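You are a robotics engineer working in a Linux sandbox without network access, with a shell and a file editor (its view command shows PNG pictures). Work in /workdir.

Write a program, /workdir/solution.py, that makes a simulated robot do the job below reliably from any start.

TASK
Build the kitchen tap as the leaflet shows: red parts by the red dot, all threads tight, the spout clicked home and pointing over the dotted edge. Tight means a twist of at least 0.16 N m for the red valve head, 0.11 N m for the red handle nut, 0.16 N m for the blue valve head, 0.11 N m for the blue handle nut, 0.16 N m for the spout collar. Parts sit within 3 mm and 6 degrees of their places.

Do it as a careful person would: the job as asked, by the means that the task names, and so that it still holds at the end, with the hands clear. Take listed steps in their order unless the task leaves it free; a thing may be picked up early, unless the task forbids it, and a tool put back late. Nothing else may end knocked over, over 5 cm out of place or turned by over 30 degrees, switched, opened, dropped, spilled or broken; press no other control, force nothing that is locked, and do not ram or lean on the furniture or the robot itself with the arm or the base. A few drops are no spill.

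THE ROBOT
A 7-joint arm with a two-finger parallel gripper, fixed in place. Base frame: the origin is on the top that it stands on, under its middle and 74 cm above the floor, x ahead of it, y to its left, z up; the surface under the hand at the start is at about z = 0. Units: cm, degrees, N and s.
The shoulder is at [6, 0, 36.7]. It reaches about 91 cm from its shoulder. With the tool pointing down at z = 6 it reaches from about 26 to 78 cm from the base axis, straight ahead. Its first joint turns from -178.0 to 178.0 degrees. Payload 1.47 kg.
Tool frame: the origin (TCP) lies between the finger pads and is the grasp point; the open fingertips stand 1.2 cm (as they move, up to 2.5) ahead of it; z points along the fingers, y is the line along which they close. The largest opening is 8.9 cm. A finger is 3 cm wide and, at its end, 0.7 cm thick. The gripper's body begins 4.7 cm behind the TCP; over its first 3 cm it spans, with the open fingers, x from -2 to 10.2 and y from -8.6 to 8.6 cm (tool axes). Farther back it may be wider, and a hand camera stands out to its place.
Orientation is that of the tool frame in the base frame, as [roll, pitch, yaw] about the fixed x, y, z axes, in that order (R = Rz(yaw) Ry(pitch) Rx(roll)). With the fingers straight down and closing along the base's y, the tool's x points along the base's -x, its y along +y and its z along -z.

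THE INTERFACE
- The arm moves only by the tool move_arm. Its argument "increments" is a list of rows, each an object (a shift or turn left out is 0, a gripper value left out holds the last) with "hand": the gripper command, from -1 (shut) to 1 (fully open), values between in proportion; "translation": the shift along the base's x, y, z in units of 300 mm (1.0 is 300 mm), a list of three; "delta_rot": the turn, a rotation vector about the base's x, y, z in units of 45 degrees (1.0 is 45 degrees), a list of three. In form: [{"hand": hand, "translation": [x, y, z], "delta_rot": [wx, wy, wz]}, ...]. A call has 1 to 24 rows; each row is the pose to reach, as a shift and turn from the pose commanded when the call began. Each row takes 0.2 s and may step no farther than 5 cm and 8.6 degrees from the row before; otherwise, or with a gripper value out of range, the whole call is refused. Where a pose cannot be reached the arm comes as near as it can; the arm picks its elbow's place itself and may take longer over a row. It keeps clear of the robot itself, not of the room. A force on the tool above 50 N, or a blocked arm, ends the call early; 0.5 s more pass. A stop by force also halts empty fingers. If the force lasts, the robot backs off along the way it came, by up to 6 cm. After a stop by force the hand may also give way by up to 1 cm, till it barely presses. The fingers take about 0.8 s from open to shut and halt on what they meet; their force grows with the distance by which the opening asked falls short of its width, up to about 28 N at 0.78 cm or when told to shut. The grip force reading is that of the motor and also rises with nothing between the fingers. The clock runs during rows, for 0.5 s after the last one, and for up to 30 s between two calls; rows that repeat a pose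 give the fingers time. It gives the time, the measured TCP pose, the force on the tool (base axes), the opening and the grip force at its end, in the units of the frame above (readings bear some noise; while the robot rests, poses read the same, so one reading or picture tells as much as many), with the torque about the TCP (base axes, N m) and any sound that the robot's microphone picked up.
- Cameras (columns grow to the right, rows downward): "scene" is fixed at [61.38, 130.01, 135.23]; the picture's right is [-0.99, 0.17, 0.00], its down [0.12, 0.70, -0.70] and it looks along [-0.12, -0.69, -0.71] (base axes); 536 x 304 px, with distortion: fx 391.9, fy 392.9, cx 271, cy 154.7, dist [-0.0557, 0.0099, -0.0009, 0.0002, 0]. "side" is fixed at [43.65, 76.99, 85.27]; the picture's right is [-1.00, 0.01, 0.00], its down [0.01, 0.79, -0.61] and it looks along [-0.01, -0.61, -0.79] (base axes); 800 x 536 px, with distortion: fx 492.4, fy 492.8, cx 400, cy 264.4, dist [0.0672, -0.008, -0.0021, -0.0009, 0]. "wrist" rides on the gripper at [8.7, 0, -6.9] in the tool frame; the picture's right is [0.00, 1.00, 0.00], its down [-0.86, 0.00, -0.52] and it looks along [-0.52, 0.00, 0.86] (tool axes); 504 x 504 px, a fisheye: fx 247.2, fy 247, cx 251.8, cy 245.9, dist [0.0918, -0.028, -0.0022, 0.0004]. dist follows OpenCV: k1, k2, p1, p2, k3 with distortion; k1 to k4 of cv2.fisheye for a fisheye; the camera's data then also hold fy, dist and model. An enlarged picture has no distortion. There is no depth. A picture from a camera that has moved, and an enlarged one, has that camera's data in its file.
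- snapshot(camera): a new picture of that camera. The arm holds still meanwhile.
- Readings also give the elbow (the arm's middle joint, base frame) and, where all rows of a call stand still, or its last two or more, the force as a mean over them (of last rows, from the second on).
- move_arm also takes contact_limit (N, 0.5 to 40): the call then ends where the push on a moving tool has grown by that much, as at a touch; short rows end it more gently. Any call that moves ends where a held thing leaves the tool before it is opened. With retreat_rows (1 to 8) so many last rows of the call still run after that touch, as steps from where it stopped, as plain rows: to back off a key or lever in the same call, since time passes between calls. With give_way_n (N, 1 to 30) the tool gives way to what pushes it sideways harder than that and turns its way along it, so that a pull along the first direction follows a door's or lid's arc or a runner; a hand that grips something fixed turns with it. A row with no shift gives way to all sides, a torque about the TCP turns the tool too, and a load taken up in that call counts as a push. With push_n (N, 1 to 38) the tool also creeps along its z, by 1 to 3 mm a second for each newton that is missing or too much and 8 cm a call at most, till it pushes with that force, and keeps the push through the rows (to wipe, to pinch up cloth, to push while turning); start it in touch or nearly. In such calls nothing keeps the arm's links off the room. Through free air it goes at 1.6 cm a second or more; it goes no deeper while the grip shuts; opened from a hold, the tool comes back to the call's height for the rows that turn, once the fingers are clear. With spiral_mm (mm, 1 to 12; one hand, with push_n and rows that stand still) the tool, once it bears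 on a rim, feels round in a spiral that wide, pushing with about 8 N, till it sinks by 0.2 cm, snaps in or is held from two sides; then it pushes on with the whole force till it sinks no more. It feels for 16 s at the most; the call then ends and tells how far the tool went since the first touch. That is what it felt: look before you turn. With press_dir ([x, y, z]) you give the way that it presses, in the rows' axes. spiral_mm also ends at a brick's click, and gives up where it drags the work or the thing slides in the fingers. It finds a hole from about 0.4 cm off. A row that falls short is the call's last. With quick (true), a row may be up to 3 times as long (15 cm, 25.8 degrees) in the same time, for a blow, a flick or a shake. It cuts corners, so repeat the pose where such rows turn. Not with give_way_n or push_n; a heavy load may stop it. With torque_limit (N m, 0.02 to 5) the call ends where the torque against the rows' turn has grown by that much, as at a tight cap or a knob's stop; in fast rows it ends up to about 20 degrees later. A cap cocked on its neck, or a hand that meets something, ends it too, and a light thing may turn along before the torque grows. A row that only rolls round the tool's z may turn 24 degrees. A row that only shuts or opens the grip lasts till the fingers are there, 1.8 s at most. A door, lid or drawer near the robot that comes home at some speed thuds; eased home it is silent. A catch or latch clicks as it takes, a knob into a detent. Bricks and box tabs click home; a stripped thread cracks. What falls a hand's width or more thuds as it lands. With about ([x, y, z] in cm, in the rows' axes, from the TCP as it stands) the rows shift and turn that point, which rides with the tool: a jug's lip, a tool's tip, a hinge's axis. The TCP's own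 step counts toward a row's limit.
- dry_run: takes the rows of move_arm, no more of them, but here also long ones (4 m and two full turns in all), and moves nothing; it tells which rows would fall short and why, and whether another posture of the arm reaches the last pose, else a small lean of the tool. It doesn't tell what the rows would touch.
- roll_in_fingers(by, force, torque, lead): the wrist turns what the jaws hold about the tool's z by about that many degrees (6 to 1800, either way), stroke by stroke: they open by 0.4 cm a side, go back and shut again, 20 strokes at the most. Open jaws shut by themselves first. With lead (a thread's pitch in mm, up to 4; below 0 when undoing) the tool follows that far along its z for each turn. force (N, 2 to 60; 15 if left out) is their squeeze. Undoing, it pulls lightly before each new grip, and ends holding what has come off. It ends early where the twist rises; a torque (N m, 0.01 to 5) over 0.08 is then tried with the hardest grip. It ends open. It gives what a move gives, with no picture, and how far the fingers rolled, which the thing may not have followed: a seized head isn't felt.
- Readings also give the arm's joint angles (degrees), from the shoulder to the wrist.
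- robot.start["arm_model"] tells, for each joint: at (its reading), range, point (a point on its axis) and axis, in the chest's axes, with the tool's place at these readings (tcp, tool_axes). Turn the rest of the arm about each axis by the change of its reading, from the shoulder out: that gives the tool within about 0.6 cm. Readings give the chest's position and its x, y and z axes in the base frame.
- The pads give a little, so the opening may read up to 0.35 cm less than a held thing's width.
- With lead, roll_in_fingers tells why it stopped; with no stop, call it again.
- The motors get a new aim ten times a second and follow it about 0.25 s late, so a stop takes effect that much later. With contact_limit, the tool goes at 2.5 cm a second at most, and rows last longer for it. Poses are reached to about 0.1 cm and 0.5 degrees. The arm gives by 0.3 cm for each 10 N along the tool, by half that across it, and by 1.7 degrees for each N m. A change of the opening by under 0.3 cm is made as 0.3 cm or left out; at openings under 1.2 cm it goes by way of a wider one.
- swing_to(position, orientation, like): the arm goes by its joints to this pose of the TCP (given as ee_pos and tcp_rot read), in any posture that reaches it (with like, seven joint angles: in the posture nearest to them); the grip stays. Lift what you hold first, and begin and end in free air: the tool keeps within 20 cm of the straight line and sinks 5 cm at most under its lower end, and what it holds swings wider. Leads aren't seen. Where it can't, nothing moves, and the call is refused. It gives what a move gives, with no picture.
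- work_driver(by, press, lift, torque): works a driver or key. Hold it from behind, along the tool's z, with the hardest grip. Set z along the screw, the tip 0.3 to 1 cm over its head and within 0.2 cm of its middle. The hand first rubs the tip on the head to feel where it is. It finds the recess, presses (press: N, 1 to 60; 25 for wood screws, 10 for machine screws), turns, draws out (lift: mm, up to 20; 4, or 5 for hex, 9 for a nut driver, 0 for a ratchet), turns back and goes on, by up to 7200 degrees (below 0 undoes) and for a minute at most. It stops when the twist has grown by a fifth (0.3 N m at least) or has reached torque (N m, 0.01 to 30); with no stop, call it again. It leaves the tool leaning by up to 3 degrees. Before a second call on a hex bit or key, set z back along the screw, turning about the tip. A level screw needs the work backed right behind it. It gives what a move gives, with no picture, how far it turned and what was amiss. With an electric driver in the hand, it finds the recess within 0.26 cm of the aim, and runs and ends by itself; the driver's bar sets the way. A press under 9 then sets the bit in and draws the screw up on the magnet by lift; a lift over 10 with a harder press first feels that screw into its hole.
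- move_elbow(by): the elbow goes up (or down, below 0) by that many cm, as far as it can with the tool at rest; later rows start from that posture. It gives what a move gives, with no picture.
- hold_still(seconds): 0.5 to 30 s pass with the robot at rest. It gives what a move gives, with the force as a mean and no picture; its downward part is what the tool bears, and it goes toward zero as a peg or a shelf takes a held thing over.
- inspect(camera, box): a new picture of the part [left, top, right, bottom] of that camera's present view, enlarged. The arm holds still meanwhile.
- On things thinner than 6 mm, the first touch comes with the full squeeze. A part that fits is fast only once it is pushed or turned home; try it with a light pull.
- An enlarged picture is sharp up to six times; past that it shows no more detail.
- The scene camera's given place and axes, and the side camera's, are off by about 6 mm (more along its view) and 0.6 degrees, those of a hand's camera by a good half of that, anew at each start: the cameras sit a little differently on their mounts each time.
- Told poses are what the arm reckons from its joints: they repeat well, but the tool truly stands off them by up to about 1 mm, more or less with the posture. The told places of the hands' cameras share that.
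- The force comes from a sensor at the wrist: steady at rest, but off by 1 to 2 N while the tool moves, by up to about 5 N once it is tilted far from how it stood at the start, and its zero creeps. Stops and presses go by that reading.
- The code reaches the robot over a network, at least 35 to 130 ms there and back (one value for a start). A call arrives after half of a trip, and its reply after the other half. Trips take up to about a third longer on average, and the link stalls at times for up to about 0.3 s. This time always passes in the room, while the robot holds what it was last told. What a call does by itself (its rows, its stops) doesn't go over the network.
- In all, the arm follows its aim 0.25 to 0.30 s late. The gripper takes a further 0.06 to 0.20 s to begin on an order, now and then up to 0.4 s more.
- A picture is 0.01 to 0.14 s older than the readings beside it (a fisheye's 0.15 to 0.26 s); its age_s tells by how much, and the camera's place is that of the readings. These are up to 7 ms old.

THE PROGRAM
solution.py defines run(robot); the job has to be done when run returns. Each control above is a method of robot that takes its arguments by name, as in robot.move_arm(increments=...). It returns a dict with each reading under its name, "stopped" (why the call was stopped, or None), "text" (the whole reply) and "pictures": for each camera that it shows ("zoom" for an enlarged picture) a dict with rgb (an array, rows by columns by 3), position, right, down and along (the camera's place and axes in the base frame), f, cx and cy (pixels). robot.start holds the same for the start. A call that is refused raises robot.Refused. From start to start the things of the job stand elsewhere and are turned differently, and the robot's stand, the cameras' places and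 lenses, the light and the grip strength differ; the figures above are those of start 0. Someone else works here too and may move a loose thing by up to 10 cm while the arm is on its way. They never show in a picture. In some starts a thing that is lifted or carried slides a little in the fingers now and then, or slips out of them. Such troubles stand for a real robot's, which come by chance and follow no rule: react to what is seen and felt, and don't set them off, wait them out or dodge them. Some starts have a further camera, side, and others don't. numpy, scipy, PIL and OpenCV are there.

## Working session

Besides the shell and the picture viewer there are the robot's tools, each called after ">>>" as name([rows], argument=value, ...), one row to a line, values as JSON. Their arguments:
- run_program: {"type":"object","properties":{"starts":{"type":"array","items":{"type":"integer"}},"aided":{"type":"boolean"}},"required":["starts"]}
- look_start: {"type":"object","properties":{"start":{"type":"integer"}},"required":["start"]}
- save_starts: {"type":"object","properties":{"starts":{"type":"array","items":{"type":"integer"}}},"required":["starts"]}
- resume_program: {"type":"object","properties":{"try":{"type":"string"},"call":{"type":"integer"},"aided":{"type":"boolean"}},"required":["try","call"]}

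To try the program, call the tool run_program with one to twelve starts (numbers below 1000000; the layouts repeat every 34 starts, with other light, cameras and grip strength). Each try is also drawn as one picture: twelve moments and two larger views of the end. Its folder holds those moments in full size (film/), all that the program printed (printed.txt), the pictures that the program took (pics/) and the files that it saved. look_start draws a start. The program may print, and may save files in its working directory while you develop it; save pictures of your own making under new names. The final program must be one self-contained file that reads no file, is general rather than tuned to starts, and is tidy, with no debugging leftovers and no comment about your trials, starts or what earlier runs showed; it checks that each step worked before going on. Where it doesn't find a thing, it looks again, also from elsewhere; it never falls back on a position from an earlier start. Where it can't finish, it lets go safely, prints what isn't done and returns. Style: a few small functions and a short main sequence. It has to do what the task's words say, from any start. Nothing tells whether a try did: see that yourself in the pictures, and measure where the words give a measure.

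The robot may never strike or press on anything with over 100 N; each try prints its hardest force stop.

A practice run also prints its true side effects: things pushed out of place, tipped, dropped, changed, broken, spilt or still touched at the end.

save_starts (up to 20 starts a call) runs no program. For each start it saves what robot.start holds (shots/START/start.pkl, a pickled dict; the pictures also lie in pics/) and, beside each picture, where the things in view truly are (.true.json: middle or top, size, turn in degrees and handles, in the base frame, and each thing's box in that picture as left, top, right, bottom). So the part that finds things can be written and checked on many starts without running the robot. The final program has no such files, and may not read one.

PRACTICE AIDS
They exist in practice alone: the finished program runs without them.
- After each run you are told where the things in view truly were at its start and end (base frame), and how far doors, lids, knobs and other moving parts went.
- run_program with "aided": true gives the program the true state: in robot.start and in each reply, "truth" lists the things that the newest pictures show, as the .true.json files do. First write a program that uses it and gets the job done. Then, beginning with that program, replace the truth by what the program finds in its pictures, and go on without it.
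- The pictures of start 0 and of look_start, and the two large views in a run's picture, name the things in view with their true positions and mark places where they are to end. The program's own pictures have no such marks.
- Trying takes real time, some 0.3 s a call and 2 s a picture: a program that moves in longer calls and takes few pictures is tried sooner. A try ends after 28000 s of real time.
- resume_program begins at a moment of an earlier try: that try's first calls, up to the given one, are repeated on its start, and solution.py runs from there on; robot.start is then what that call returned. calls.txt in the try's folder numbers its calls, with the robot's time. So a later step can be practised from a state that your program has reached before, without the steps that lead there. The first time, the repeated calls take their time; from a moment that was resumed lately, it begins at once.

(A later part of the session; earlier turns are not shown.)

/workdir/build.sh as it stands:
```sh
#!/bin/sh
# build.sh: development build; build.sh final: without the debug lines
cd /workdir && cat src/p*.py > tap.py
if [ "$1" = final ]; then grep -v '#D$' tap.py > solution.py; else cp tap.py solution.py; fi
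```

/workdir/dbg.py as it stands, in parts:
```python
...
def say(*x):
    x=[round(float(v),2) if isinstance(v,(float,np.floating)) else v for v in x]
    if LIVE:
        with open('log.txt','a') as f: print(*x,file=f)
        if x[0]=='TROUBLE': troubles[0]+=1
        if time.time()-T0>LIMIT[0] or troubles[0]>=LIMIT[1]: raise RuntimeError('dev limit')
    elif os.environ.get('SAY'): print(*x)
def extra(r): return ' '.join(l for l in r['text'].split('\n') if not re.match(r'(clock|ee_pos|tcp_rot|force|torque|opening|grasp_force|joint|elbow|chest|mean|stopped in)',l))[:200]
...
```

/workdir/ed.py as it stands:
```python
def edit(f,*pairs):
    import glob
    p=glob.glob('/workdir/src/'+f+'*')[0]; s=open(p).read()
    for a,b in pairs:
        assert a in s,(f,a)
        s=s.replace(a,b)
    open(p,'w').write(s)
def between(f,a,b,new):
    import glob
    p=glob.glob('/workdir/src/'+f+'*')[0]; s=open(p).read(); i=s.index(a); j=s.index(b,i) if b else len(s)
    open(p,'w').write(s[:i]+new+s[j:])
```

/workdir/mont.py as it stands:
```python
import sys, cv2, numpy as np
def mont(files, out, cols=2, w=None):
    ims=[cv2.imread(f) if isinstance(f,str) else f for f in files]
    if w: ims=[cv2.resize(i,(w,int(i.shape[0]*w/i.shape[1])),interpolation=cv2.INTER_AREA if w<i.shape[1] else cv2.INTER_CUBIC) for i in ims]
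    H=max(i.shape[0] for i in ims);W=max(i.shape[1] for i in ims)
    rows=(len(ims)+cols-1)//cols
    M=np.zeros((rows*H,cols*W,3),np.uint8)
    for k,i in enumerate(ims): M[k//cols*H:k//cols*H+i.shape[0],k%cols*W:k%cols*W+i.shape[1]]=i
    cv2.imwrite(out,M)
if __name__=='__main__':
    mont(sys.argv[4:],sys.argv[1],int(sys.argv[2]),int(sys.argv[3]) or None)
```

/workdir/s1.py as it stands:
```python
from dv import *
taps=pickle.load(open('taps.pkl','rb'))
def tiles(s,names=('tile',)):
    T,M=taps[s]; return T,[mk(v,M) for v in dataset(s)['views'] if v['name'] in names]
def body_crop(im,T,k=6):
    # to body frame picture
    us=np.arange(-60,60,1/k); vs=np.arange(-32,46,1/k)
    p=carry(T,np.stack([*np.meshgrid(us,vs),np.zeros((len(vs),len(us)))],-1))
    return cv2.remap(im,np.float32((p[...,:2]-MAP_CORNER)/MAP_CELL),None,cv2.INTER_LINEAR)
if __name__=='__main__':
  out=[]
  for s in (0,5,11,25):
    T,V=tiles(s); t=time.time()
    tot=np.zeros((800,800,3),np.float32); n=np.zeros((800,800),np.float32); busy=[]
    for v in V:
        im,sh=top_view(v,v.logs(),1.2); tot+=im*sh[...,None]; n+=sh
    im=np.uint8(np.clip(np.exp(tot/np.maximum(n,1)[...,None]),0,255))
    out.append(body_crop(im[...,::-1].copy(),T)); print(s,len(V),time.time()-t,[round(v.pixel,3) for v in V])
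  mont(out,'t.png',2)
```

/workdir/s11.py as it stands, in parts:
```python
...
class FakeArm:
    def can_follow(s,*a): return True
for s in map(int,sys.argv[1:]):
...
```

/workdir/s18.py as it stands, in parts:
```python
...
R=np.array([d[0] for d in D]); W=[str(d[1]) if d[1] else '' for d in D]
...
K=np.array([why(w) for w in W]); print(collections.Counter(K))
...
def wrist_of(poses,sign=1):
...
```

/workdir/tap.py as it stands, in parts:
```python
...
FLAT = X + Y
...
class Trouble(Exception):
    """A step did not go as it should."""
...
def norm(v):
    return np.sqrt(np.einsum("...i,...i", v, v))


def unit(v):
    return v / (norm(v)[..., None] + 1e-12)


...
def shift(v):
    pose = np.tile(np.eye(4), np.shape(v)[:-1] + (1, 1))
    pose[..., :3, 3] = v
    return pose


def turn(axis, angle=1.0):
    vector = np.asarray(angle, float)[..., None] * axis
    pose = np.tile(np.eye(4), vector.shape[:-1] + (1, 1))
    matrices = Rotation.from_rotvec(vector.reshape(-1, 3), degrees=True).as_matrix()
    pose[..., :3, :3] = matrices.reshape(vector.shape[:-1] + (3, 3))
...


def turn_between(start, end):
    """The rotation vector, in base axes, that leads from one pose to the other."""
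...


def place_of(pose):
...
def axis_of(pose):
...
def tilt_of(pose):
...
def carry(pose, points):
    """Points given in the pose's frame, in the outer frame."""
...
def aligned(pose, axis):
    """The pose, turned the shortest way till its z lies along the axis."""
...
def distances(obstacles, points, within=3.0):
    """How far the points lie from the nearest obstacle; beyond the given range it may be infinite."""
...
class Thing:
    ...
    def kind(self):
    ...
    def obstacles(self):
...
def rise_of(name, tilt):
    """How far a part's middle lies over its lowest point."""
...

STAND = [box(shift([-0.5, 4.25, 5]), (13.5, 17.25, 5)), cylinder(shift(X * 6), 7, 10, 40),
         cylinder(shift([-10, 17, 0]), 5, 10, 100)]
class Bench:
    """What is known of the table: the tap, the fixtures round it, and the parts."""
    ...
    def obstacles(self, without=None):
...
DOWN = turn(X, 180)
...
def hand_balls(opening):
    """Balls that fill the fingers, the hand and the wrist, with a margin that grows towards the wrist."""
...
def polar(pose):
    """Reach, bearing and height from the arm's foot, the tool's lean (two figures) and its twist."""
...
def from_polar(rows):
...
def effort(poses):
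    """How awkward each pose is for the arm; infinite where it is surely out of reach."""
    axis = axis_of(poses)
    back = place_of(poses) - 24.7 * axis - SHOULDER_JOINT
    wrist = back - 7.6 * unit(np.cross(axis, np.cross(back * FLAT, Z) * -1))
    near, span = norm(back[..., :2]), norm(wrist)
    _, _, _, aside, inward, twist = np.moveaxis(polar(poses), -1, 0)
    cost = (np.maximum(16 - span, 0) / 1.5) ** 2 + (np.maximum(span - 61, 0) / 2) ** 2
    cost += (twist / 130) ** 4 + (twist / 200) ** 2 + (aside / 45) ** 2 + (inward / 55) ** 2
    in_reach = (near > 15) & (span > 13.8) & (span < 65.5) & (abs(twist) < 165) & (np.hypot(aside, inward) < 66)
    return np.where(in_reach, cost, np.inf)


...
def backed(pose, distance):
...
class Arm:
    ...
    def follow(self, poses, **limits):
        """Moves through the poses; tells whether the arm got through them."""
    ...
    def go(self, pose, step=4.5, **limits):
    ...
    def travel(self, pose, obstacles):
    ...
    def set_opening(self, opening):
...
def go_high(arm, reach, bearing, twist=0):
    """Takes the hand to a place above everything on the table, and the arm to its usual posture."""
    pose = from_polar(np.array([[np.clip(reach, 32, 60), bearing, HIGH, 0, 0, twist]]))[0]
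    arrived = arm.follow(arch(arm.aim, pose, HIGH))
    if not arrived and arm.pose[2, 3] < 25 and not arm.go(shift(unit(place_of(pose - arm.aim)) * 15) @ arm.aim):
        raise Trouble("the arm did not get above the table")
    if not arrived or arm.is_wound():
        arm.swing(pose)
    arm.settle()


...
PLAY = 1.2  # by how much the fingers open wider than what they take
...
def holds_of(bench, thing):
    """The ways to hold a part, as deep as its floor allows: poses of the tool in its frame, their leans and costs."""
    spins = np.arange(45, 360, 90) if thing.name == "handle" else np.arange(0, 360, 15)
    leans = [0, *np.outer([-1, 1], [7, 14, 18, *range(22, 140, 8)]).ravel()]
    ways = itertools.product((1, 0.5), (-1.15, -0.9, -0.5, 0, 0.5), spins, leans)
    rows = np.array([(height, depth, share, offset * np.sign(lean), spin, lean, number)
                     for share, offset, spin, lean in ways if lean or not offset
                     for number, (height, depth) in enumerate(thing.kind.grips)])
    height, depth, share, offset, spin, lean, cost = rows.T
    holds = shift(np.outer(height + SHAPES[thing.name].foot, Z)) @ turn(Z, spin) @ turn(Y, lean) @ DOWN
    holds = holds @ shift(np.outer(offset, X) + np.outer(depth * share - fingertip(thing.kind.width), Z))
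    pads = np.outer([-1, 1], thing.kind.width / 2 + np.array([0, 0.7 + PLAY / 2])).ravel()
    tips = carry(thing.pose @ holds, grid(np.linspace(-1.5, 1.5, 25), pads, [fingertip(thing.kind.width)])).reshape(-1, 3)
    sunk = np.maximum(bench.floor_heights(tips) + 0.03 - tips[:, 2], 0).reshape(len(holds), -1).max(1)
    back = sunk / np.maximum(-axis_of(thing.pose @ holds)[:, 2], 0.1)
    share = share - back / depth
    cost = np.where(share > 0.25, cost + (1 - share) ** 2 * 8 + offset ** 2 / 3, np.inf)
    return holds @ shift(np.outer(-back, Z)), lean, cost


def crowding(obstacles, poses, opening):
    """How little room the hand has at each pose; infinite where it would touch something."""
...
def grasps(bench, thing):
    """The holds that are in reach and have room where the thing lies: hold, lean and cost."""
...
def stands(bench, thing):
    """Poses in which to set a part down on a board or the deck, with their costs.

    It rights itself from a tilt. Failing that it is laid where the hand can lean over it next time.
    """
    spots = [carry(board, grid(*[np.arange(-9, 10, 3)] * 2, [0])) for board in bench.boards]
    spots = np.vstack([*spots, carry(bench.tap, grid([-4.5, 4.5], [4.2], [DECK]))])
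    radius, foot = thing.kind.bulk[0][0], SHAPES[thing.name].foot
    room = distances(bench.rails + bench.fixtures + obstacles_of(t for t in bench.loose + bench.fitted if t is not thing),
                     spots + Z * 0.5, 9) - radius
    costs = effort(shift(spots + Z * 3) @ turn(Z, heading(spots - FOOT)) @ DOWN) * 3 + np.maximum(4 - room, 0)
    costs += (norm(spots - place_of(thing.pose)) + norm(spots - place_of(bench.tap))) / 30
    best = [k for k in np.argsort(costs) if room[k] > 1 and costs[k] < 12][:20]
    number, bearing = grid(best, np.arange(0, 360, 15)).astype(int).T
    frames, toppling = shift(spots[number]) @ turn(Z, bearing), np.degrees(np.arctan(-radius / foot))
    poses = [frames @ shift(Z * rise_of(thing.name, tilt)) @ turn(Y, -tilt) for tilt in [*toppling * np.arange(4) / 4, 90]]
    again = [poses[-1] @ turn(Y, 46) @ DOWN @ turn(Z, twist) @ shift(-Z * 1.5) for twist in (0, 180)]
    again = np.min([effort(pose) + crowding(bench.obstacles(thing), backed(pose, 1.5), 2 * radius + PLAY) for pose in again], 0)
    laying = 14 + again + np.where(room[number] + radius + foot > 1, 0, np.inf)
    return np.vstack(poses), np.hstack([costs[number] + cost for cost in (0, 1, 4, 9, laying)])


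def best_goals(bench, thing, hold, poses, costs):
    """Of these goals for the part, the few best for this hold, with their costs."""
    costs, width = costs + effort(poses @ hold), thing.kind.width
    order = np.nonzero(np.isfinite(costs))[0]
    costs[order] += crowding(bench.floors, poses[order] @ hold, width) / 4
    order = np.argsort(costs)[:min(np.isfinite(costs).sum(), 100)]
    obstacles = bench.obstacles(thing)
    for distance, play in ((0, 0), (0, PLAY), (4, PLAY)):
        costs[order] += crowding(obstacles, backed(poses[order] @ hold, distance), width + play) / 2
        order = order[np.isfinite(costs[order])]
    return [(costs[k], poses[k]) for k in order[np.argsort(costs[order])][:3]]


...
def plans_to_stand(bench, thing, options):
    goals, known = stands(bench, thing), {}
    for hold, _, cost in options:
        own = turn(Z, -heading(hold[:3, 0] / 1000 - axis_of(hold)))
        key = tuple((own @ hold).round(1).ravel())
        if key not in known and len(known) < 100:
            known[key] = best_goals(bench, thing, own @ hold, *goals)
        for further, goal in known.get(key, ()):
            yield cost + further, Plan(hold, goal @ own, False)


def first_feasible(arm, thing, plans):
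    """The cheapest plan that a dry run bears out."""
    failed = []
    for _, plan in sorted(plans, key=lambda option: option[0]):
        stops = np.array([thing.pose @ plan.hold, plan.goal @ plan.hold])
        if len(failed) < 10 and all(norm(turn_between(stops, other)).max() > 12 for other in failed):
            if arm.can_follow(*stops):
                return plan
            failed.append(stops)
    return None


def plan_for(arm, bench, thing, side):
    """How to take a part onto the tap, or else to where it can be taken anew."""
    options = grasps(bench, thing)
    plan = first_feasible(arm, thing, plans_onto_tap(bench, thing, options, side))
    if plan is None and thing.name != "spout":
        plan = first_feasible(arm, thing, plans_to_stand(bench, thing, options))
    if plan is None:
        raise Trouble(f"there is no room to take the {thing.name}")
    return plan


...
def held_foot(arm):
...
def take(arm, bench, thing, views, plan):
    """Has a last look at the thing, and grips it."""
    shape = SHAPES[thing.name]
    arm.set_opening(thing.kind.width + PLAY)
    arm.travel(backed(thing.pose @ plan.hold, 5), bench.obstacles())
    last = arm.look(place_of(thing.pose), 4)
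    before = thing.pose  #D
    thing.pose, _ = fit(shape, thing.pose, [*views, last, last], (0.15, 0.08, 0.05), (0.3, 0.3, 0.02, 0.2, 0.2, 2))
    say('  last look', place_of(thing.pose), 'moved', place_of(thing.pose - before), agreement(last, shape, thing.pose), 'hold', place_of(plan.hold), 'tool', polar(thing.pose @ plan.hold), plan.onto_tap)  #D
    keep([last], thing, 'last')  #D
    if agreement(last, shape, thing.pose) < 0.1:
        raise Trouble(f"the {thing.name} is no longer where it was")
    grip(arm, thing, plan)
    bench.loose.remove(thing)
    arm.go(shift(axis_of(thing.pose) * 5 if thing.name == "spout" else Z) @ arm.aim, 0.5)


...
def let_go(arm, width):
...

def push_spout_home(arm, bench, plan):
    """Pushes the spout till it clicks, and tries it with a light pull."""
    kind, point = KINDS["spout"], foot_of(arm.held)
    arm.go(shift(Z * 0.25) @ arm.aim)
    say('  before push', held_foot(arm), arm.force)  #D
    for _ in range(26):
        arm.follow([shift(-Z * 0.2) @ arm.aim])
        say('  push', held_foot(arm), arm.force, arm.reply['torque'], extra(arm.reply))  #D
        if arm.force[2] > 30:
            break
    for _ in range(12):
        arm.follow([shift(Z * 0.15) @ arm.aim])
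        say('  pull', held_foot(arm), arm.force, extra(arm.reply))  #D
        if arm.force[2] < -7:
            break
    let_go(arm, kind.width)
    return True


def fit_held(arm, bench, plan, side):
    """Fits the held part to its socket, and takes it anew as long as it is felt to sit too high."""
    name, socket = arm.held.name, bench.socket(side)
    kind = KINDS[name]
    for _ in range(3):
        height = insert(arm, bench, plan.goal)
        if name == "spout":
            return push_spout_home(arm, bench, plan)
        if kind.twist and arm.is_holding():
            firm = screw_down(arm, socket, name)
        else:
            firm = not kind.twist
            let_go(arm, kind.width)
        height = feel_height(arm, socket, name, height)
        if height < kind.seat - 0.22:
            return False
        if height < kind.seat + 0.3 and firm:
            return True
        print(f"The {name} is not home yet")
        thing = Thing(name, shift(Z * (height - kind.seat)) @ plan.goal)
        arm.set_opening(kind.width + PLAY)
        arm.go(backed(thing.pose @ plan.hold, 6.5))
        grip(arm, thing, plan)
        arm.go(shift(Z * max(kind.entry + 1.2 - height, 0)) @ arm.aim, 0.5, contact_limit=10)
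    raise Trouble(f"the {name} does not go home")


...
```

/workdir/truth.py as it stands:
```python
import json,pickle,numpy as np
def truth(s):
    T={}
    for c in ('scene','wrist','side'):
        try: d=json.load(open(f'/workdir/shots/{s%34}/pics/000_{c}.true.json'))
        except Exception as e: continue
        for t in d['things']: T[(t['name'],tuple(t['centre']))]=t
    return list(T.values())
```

View /workdir/t.png

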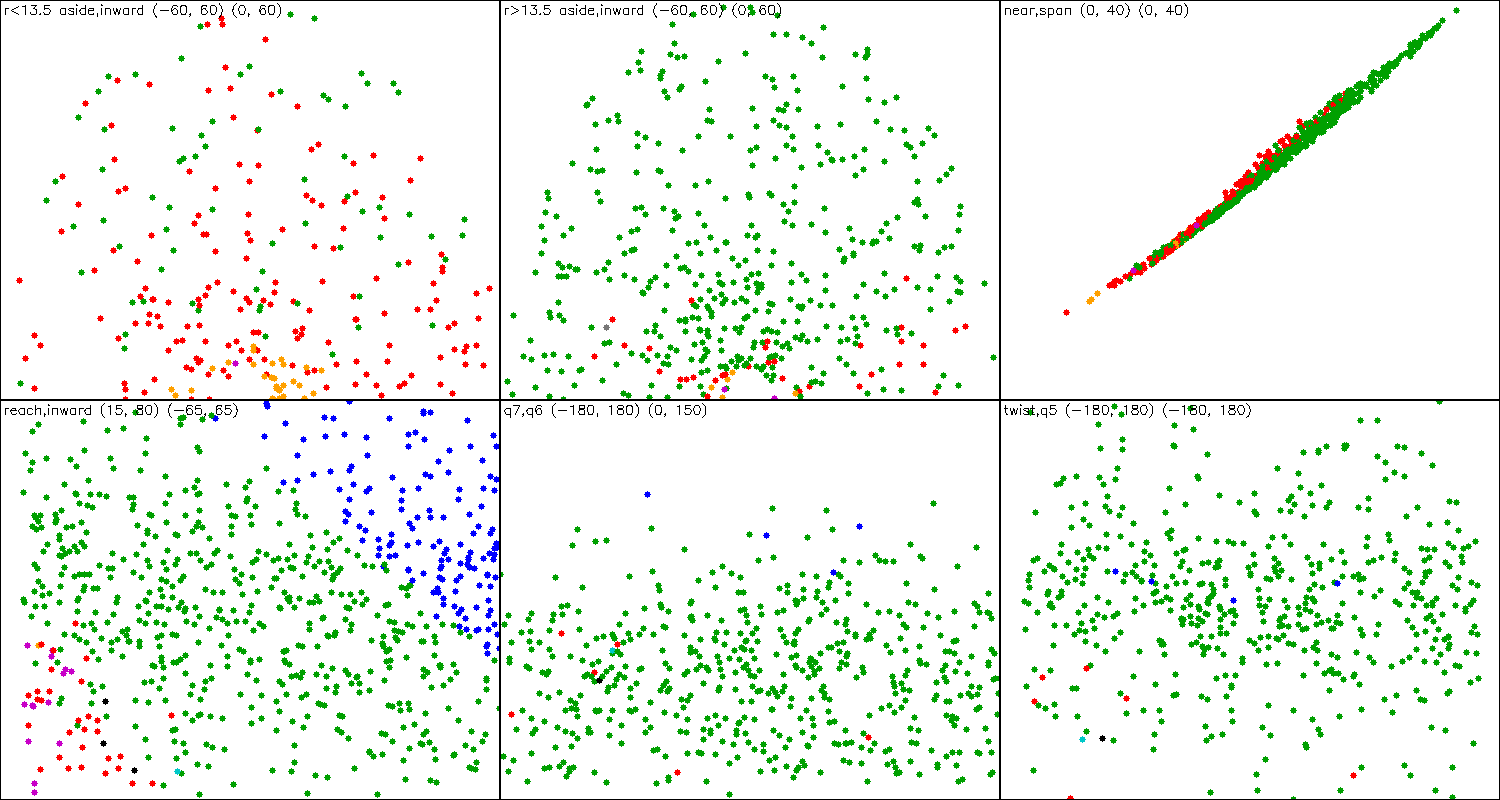

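```bash
cd /workdir; cat > s19.py <<'E'
from s18 import *
P=from_polar(R); N=(np.arange(len(R))%2==1)
span,near,q5,q6,q7=wrist_of(P)
sel=N&(near>13)&((K=='ok')|(K=='the arm would meet the robot'))
ok=K[sel]=='ok'; print(sel.sum(),ok.sum())
def best(g,name):
    ts=np.sort(g); e=[((g>=t)!=ok).sum() for t in ts]; k=int(np.argmin(e)); print(name,'thr',round(ts[k],2),'err',e[k],'max bad',g[~ok].max().round(2),'min ok',g[ok].min().round(2))
for op in (8.9,4,0):
    b=hand_balls(op); b=b[b[:,2]>-17]
    pts=carry(P[sel],b[:,:3])
    for nm,ob in (('plate',STAND[:1]),('column',STAND[1:2]),('both',STAND[:2]),('floating',[box(shift([-.5,4.25,9]),(13.5,17.25,1))])):
        best((distances(ob,pts,60)-b[:,3]).min(1),f'{op} {nm}')
best(R[sel,0],'reach')
w=[re.match(r'row (\d+)',x).group(1) for x,s,k in zip(W,sel,K) if s and k!='ok']; print(collections.Counter(w))
print(collections.Counter(re.sub(r'[-\d.]+','N',x.split('degrees; ')[1])[:60] for x,s,k in zip(W,sel,K) if s and k!='ok' and 'degrees; ' in x))
E
./py s19.py
```

```text
Counter({'ok': 1065, 'the arm would meet the robot': 230, 'the arm is stretched': 148, 'joint 2, 4 at its end': 35, 'joint 4 at its end': 17, 'joint 4, 7 at its end': 3, 'joint 4, 5, 7 at its end': 1, 'joint 7 at its end': 1})
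["row 16, 17, 18, 19, 20, 21 (row 16: the arm would meet the robot's body; short by 1.9 cm and 6.0 degrees; no clear posture reaches the last pose from here)", 'row 11, 12, 13, 14, 15, 16, 17, 18, 19, 20, 21 (row 11: the arm is stretched; short by 2.4 cm and 7.0 degrees; no clear posture reaches the last pose from here)', 'row 10, 11, 12, 13, 14, 15, 16, 17, 18, 19, 20, 21 (row 10: joint 4 at its end (1 is at the shoulder); short by 0.8 cm and 4.0 degrees; no clear posture reaches the last pose from here; it does with the tool turned by [-10.0, 28.0, 0.0] degrees about the base axes)']
671 495
8.9 plate thr 0.26 err 26 max bad 3.12 min ok -0.7
8.9 column thr 0.92 err 38 max bad 3.33 min ok -0.13
8.9 both thr 0.26 err 23 max bad 2.2 min ok -0.7
8.9 floating thr 0.22 err 24 max bad 3.12 min ok -0.56
4 plate thr 1.17 err 37 max bad 3.12 min ok -0.56
4 column thr 2.2 err 53 max bad 3.66 min ok -0.13
4 both thr 1.19 err 37 max bad 3.04 min ok -0.56
4 floating thr 1.84 err 33 max bad 3.12 min ok -0.56
0 plate thr 2.04 err 53 max bad 3.78 min ok -0.56
0 column thr 2.74 err 67 max bad 4.62 min ok -0.13
0 both thr 2.09 err 61 max bad 3.7 min ok -0.56
0 floating thr 2.8 err 60 max bad 3.78 min ok -0.56
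reach thr 12.69 err 79 max bad 16.88 min ok 10.06
Counter({'21': 50, '20': 34, '16': 30, '17': 28, '15': 13, '18': 11, '19': 6, '14': 4})
Counter({'no clear posture reaches the last pose from here; it does wi': 99, 'no clear posture reaches the last pose from here)': 73, 'another posture of the arm reaches the last pose)': 4})
```

```bash
cd /workdir; cat >> dv.py <<'E'
def bench_of(run,k=-1):
    d=pickle.load(open(sorted(glob.glob(f'/workdir/runs/{run}/st/*.pkl'))[k],'rb'))['bench']
    b=Bench(d['tap']); b.__dict__.update(d)
    for n in('loose','fitted','doubtful'): setattr(b,n,[Thing(**t) for t in d.get(n,[])])
    return b
E
cat > e1.py <<'E'
from ed import *
edit('p5',('''    cost = (np.maximum(16 - span, 0) / 1.5) ** 2 + (np.maximum(span - 61, 0) / 2) ** 2
''','''    cost = (np.maximum(23 - near, 0) / 2.5) ** 2 + (np.maximum(span - 61, 0) / 2) ** 2
'''),('(near > 15) & (span > 13.8)','(near > 17) & (span > 13.8)'))
edit('p4',('(13.5, 17.25, 5))','(13.7, 17.45, 5))'))
edit('p7',('''    options = grasps(bench, thing)
    plan = first''','''    arm.set_opening(thing.kind.width + PLAY)
    options = grasps(bench, thing)
    plan = first'''))
edit('p8',('''    arm.set_opening(thing.kind.width + PLAY)
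    arm.travel(backed(thing.pose @ plan.hold, 5)''','''    arm.travel(backed(thing.pose @ plan.hold, 5)'''))
E
python3 e1.py; ./build.sh; cat > s20.py <<'E'
from dv import *
b=bench_of('016_start4'); b.loose=[t for t in b.loose if t.name=='spout']
t=Thing('red nut',shift([23.4,-26.3,.8])@turn(X,180)); b.loose.append(t)
H,L,C=holds_of(b,t); print(np.isfinite(C).sum(),collections.Counter(L[np.isfinite(C+effort(t.pose@H))]))
o=grasps(b,t); print(len(o),[(l,round(c,1),place_of(h).round(1),polar(t.pose@h).round()) for h,l,c in o[:3]])
P=sorted(plans_to_stand(b,t,o),key=lambda x:x[0]); print(len(P))
for c,p in P[:3]: print(c,polar(t.pose@p.hold).round(),polar(p.goal@p.hold).round(),tilt_of(p.goal))
E
./py s20.py
```

```text
3120 Counter({-134.0: 40, 134.0: 36})
22 [(134.0, 9.0, array([-1.3,  0.3, -2.1]), array([ 31., -59.,   3.,  44., -13.,  74.])), (134.0, 9.0, array([-1.3,  0.3, -2.1]), array([ 31., -59.,   3.,  44., -13.,  74.])), (134.0, 9.1, array([-1.3, -0. , -2.1]), array([ 31., -59.,   3.,  39., -24.,  59.]))]
0
```

```bash
cd /workdir; cat > e1.py <<'E'
from ed import *
edit('p7',('''range(22, 140, 8)]''','''range(22, 140 if tilt_of(thing.pose) < 120 else 180, 8)]'''),
('''        if key not in known and len(known) < 100:''','''        if key not in known and len(known) < 400 and sum(map(bool, known.values())) < 40:'''))
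between('p7','    frames, toppling =','def best_goals(','''    frames, toppling = shift(spots[number]) @ turn(Z, bearing), np.degrees(np.arctan(-radius / foot))
    lying = frames @ shift(Z * radius) @ turn(Y, -90)
    again = [lying @ turn(Y, 46) @ DOWN @ turn(Z, twist) @ shift(-Z * 1.5) for twist in (0, 180)]
    again = np.min([effort(pose) + crowding(bench.obstacles(thing), backed(pose, 1.5), 2 * radius + PLAY) for pose in again], 0)
    laying = 14 + again + np.where(room[number] + radius + foot > 1, 0, np.inf)
    ways = [(toppling * k / 4, 0, k * k) for k in range(4)] + [(90, 0, laying), (90, 0.6, laying + 3), (105, 0.3, laying + 3)]
    ways += [(0, 0.6, 2)] * (toppling > 50)
    return (np.vstack([frames @ shift(Z * (rise_of(thing.name, tilt) + drop)) @ turn(Y, -tilt) for tilt, drop, _ in ways]),
            np.hstack([costs[number] + cost for _, _, cost in ways]))


''')
between('p7','def first_feasible(','def plan_for(','''def first_feasible(arm, thing, plans):
    """The cheapest plan that a dry run bears out."""
    failed = []
    for _, plan in sorted(plans, key=lambda option: option[0]):
        stops = np.array([thing.pose @ plan.hold, plan.goal @ plan.hold])
        if len(failed) < 20 and all(norm(turn_between(stops[:len(other)], other)).max() > 10 for other in failed):
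            if arm.can_follow(*stops):
                return plan
            failed.append(stops if arm.can_follow(stops[0]) else stops[:1])
    return None


''')
edit('p6',('''    if not arrived and arm.pose[2, 3] < 25 and not arm.go(shift(unit(place_of(pose - arm.aim)) * 15) @ arm.aim):
        raise Trouble("the arm did not get above the table")
''','''    for _ in range(4):
        if not arrived and arm.pose[2, 3] < 28:
            reach, bearing = polar(arm.aim)[:2]
            arm.go(shift(turn(Z, bearing)[:3, 0] * np.clip((50 - reach) / 2, -6, 8) + Z * 6) @ arm.aim)
    if arm.pose[2, 3] < 22:
        raise Trouble("the arm did not get above the table")
'''))
between('p8','def push_spout_home(','def fit_held(','''def push_spout_home(arm):
    """Pushes the spout till it clicks; tells whether it then withstands a light pull."""
    for _ in range(30):
        arm.follow([shift(-Z * 0.2) @ arm.aim])
        say('  push', held_foot(arm), arm.force, extra(arm.reply)) if arm.force[2] > 12 else 0  #D
        if "heard" in arm.reply["text"] or arm.force[2] > 36:
            break
    pressed = arm.pose[2, 3]
    while arm.force[2] > -5 and arm.pose[2, 3] < pressed + 0.4 and arm.aim[2, 3] < pressed + 1:
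        arm.follow([shift(Z * 0.15 + arm.force * FLAT * 0.01) @ arm.aim])
    say('  pulled', arm.pose[2, 3] - pressed, arm.force)  #D
    return arm.pose[2, 3] < pressed + 0.4


''')
edit('p8',('''            return push_spout_home(arm, bench, plan)
''','''            if push_spout_home(arm):
                let_go(arm, kind.width)
                return True
            print("The spout is not home yet")
            arm.go(shift(Z * (kind.entry + 1.2 - held_foot(arm)[2])) @ arm.aim, 0.5)
            continue
'''))
E
python3 e1.py; ./build.sh; cat >> s20.py <<'E'
t0=time.time(); t.pose=aligned(P[0][1].goal,unit(axis_of(P[0][1].goal)*FLAT)); t.pose[2,3]=1.2+1.12; o=grasps(b,t)
P=sorted(plans_to_stand(b,t,o),key=lambda x:x[0]); print(len(P),time.time()-t0)
for c,p in P[:3]: print(c,place_of(p.hold),polar(t.pose@p.hold).round(),polar(p.goal@p.hold).round(),tilt_of(p.goal),p.goal[2,3])
E
./py s20.py; ./py s11.py 11 25 7 2>&1 | cut -c1-330
```

```text
4656 Counter({-166.0: 220, -174.0: 220, 166.0: 220, 174.0: 220, -158.0: 132, 158.0: 132, -150.0: 88, 150.0: 88, -142.0: 42, -134.0: 40, 142.0: 38, 134.0: 36})
737 [(-150.0, 7.1, array([ 0.3,  0.5, -2.2]), array([ 32., -57.,   3.,   2.,  30.,  -3.])), (-150.0, 7.2, array([ 0.4,  0.4, -2.2]), array([ 32., -56.,   3.,  -6.,  29.,  11.])), (-150.0, 7.2, array([ 0.2,  0.6, -2.2]), array([ 32., -57.,   3.,   9.,  29., -18.]))]
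Traceback (most recent call last):
  File "/workdir/s11.py", line 19, in <module>
    try: p=plan_for(FakeArm(),b,t,side)
           ~~~~~~~~^^^^^^^^^^^^^^^^^^^^
  File "/workdir/tap.py", line 1469, in plan_for
    arm.set_opening(thing.kind.width + PLAY)
    ^^^^^^^^^^^^^^^
AttributeError: 'FakeArm' object has no attribute 'set_opening'Traceback (most recent call last):
  File "/workdir/s20.py", line 6, in <module>
    P=sorted(plans_to_stand(b,t,o),key=lambda x:x[0]); print(len(P))
  File "/workdir/tap.py", line 1445, in plans_to_stand
    goals, known = stands(bench, thing), {}
                   ~~~~~~^^^^^^^^^^^^^^
  File "/workdir/tap.py", line 1415, in stands
    ways += [(0, 0.6, 2)] * (toppling > 50)
            ~~~~~~~~~~~~~~^~~~~~~~~~~~~~~~~
TypeError: can't multiply sequence by non-int of type 'numpy.bool'
```

```bash
cd /workdir; python3 - <<'E'
from ed import *
edit('p7',('''    ways += [(0, 0.6, 2)] * (toppling > 50)''','''    ways += [(0, 0.6, 2)] if toppling > 50 else []'''))
E
sed -i 's/    def can_follow(s,\*a): return True/    def can_follow(s,*a): return True\n    def set_opening(s,*a): pass/' s11.py; ./build.sh; ./py s20.py | tail -8; ./py s11.py 11 25 7 2>&1 | cut -c1-330
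```

```text
967
28.85384882198741 [ 33. -57.   3.   2.  38.  -3.] [ 28.  -4.   4. -31. -21. -56.] 104.99999999996929
28.86472957324875 [ 33. -56.   3.  -7.  37.  11.] [ 28.  -4.   4. -31. -21. -56.] 104.99999999996929
28.883449670934315 [ 33. -57.   3.  12.  36. -18.] [ 28.  -4.   4. -31. -21. -56.] 104.99999999996929
171 2.428737163543701
7.220773204139786 [0.92 1.59 0.98] [ 29.  -9.   4.  34.  28. -51.] [ 28.   0.   4. -13. -13. -45.] 27.35142861664774 2.4237790042618004
7.2249458750275215 [0.92 1.59 0.98] [ 29.  -9.   4.  34.  28. -51.] [ 28.  -3.   4.  14. -12.  48.] 27.35142861664774 2.4237790042618004
7.255208979780614 [0.92 1.59 1.21] [ 29.  -9.   4.   9.   8. -51.] [ 27.  38.   7. -64.  -7. -83.] 13.675714308684071 5.544248792071127
11 plunger  [h[0.4 0. ] tap tilt 0 lean 14 pick [18. -0. 14.  0.] put [47.  1. 14. -4.] rest 0 at [-9.  0.  8.]] 1.3
11 gasket  [h[-0.   0.7] stand tilt 0 lean 38 pick [ 11. -27.  27.  44.] put [26.  0. 17. -1.] rest 21 at [24.  1.  2.]] 3.5
11 gasket  [h[0.3 0. ] stand tilt 0 lean 30 pick [14. -6. 29. 11.] put [26.  0.  9. -1.] rest 21 at [24.  1.  2.]] 3.5
11 gasket  [h[-0.1 -0.1] stand tilt 0 lean 30 pick [ 13. -27.  13.  65.] put [25.  0.  9. -1.] rest 21 at [24.  1.  2.]] 3.1
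11 collar  NOPLAN 0.4
11 red head  [h[-1.7 -0.5] stand tilt 98 lean 94 pick [ 25. -12.  10. -57.] put [ 30.   3.   3. -50.] rest 90 at [27. -2.  3.]] [h[-1.3 -0.3] stand tilt 90 lean 30 pick [ 29. -48. -36. -53.] put [31. -2. 30.  3.] rest 0 at [21. -2.  4.]] 4.7
11 shroud  [h[-0.3  0.6] tap tilt 0 lean 7 pick [72.  0. -7.  0.] put [46. -0. -7. -4.] rest 0 at [-9.  0.  9.]] 1.0
11 shroud  [h[-1.5  0. ] stand tilt 97 lean 70 pick [58. -2. 26.  4.] put [ 57.  44. -42.  47.] rest 9 at [-21.  -2.   4.]] 3.3
11 red nut  [h[-0.3  0.3] stand tilt 0 lean 38 pick [ 78.  22. -31.  35.] put [ 59.  -3. -38.  -4.] rest 0 at [-27.   7.   2.]] 2.7
11 spout  [h[-0.6  0.2] tap tilt 0 lean 14 pick [74. 11. -8. 53.] put [ 40.   8. -12.  33.] rest 0 at [-0. -0. 19.]] 1.0
25 rosette  [h[-0.7  0.4] stand tilt 24 lean 30 pick [ 71. -11.  -7.  -3.] put [ 62.  -1. -10.  -4.] rest 20 at [36.  1.  3.]] 3.3
25 blue head  [h[-2.1  0. ] stand tilt 106 lean 78 pick [ 44. -26. -10. 110.] put [ 45. -65.  -7. -84.] rest 13 at [21. 10.  5.]] 3.6
25 red head  [h[-1.5 -0. ] stand tilt 88 lean 38 pick [ 40.  44.  23. 118.] put [48.  2. 38. -3.] rest 0 at [21.  7.  5.]] 3.1
25 shroud  [h[-1.6 -0.4] stand tilt 91 lean 70 pick [ 32.  -8. -24.  19.] put [ 32. -49.  14.  74.] rest 19 at [-30.  -3.   4.]] 2.6
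25 blue nut  NOPLAN 0.3
25 red nut  [h[0.5 0.9] stand tilt 174 lean 142 pick [ 35.  -5. -31.  -9.] put [ 32.  22.  29. -37.] rest 105 at [-24.  -3.   3.]] [h[1.  1.8] stand tilt 105 lean 86 pick [ 30. -12. -14. -41.] put [ 28.  31.  33. -44.] rest 41 at [-21.   0.   3.]] 3.4
7 rosette  [h[ 0.2 -0.1] tap tilt 0 lean 7 pick [72.  0. -7.  3.] put [41. -0. -7. -2.] rest 0 at [ 9. -0.  5.]] 0.8
7 red head  [h[-1.7  0. ] stand tilt 97 lean 102 pick [ 69.  -2.  -5. -25.] put [ 45.  -1. -12.  -3.] rest 90 at [21.  7.  3.]] [h[-1.4  0. ] stand tilt 90 lean 54 pick [46.  2. 36. -3.] put [ 48.  -4. -54.  -5.] rest 0 at [24.  7.  4.]] 6.0
7 blue nut  NOPLAN 0.4
7 red nut  [h[ 0.5 -0.5] stand tilt 0 lean 38 pick [ 29.  24.  29. -40.] put [25. -0. 38.  0.] rest 0 at [-21.   4.   2.]] 2.5
```

```bash
cd /workdir && ls && wc -l src/* && cat build.sh && cat skip.json limit.txt
```

```text
__pycache__
a.txt
b.txt
bench0.pkl
bench1.pkl
bench10.pkl
bench11.pkl
bench13.pkl
bench14.pkl
bench16.pkl
bench18.pkl
bench2.pkl
bench23.pkl
bench25.pkl
bench27.pkl
bench31.pkl
bench4.pkl
bench5.pkl
bench7.pkl
build.sh
cal0.npy
cal11.npy
cal14.npy
cal4.npy
dbg.py
dev.py
dv.py
e1.py
ed.py
lg.sh
lib0.py
limit.txt
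meas.py
mont.py
orth.py
pics
py
rows0.pkl
rows13.pkl
runs
s1.py
s10.py
s11.py
s12.py
s13.py
s14.py
s15.py
s16.py
s17.py
s18.py
s19.py
s2.py
s20.py
s3.py
s4.py
s5.py
s6.py
s7.py
s7b.py
s8.py
s9.py
shots
skip.json
solution.py
src
src_bak1
src_bak2
src_bak3
start0
t.png
tap.py
taps.pkl
truth.py
  136 src/p1_geometry.py
  308 src/p2_shapes.py
  194 src/p3_vision.py
  303 src/p4_finding.py
  216 src/p5_arm.py
  175 src/p6_looking.py
  144 src/p7_planning.py
  302 src/p8_handling.py
 1778 total
#!/bin/sh
# build.sh: development build; build.sh final: without the debug lines
cd /workdir && cat src/p*.py > tap.py
if [ "$1" = final ]; then grep -v '#D$' tap.py > solution.py; else cp tap.py solution.py; fi
{"0": [0, 1, 2, 3, 4, 5, 7, 9, 10, 11, 12, 13, 14, 15, 16], "12": [0, 1, 2, 3, 4, 5, 7, 9, 10, 11, 12, 13, 14, 15, 16], "11": [0, 1, 2, 3, 4, 8, 9, 10, 11, 12, 13, 14, 15, 16, 17], "7": [0, 1, 2, 3, 4, 5, 6, 7, 8, 9, 11, 12, 13, 14, 15, 17], "dry7": [10, 16], "4": [0, 1, 2, 3, 4, 5, 6, 7, 8, 9, 10, 11, 12, 13, 14, 15, 17], "dry4": [16], "25": [0, 1, 2, 3, 4, 5, 6, 7, 8, 9, 11, 12, 13, 14, 15, 17], "dry25": [10, 16]}1500 5
```

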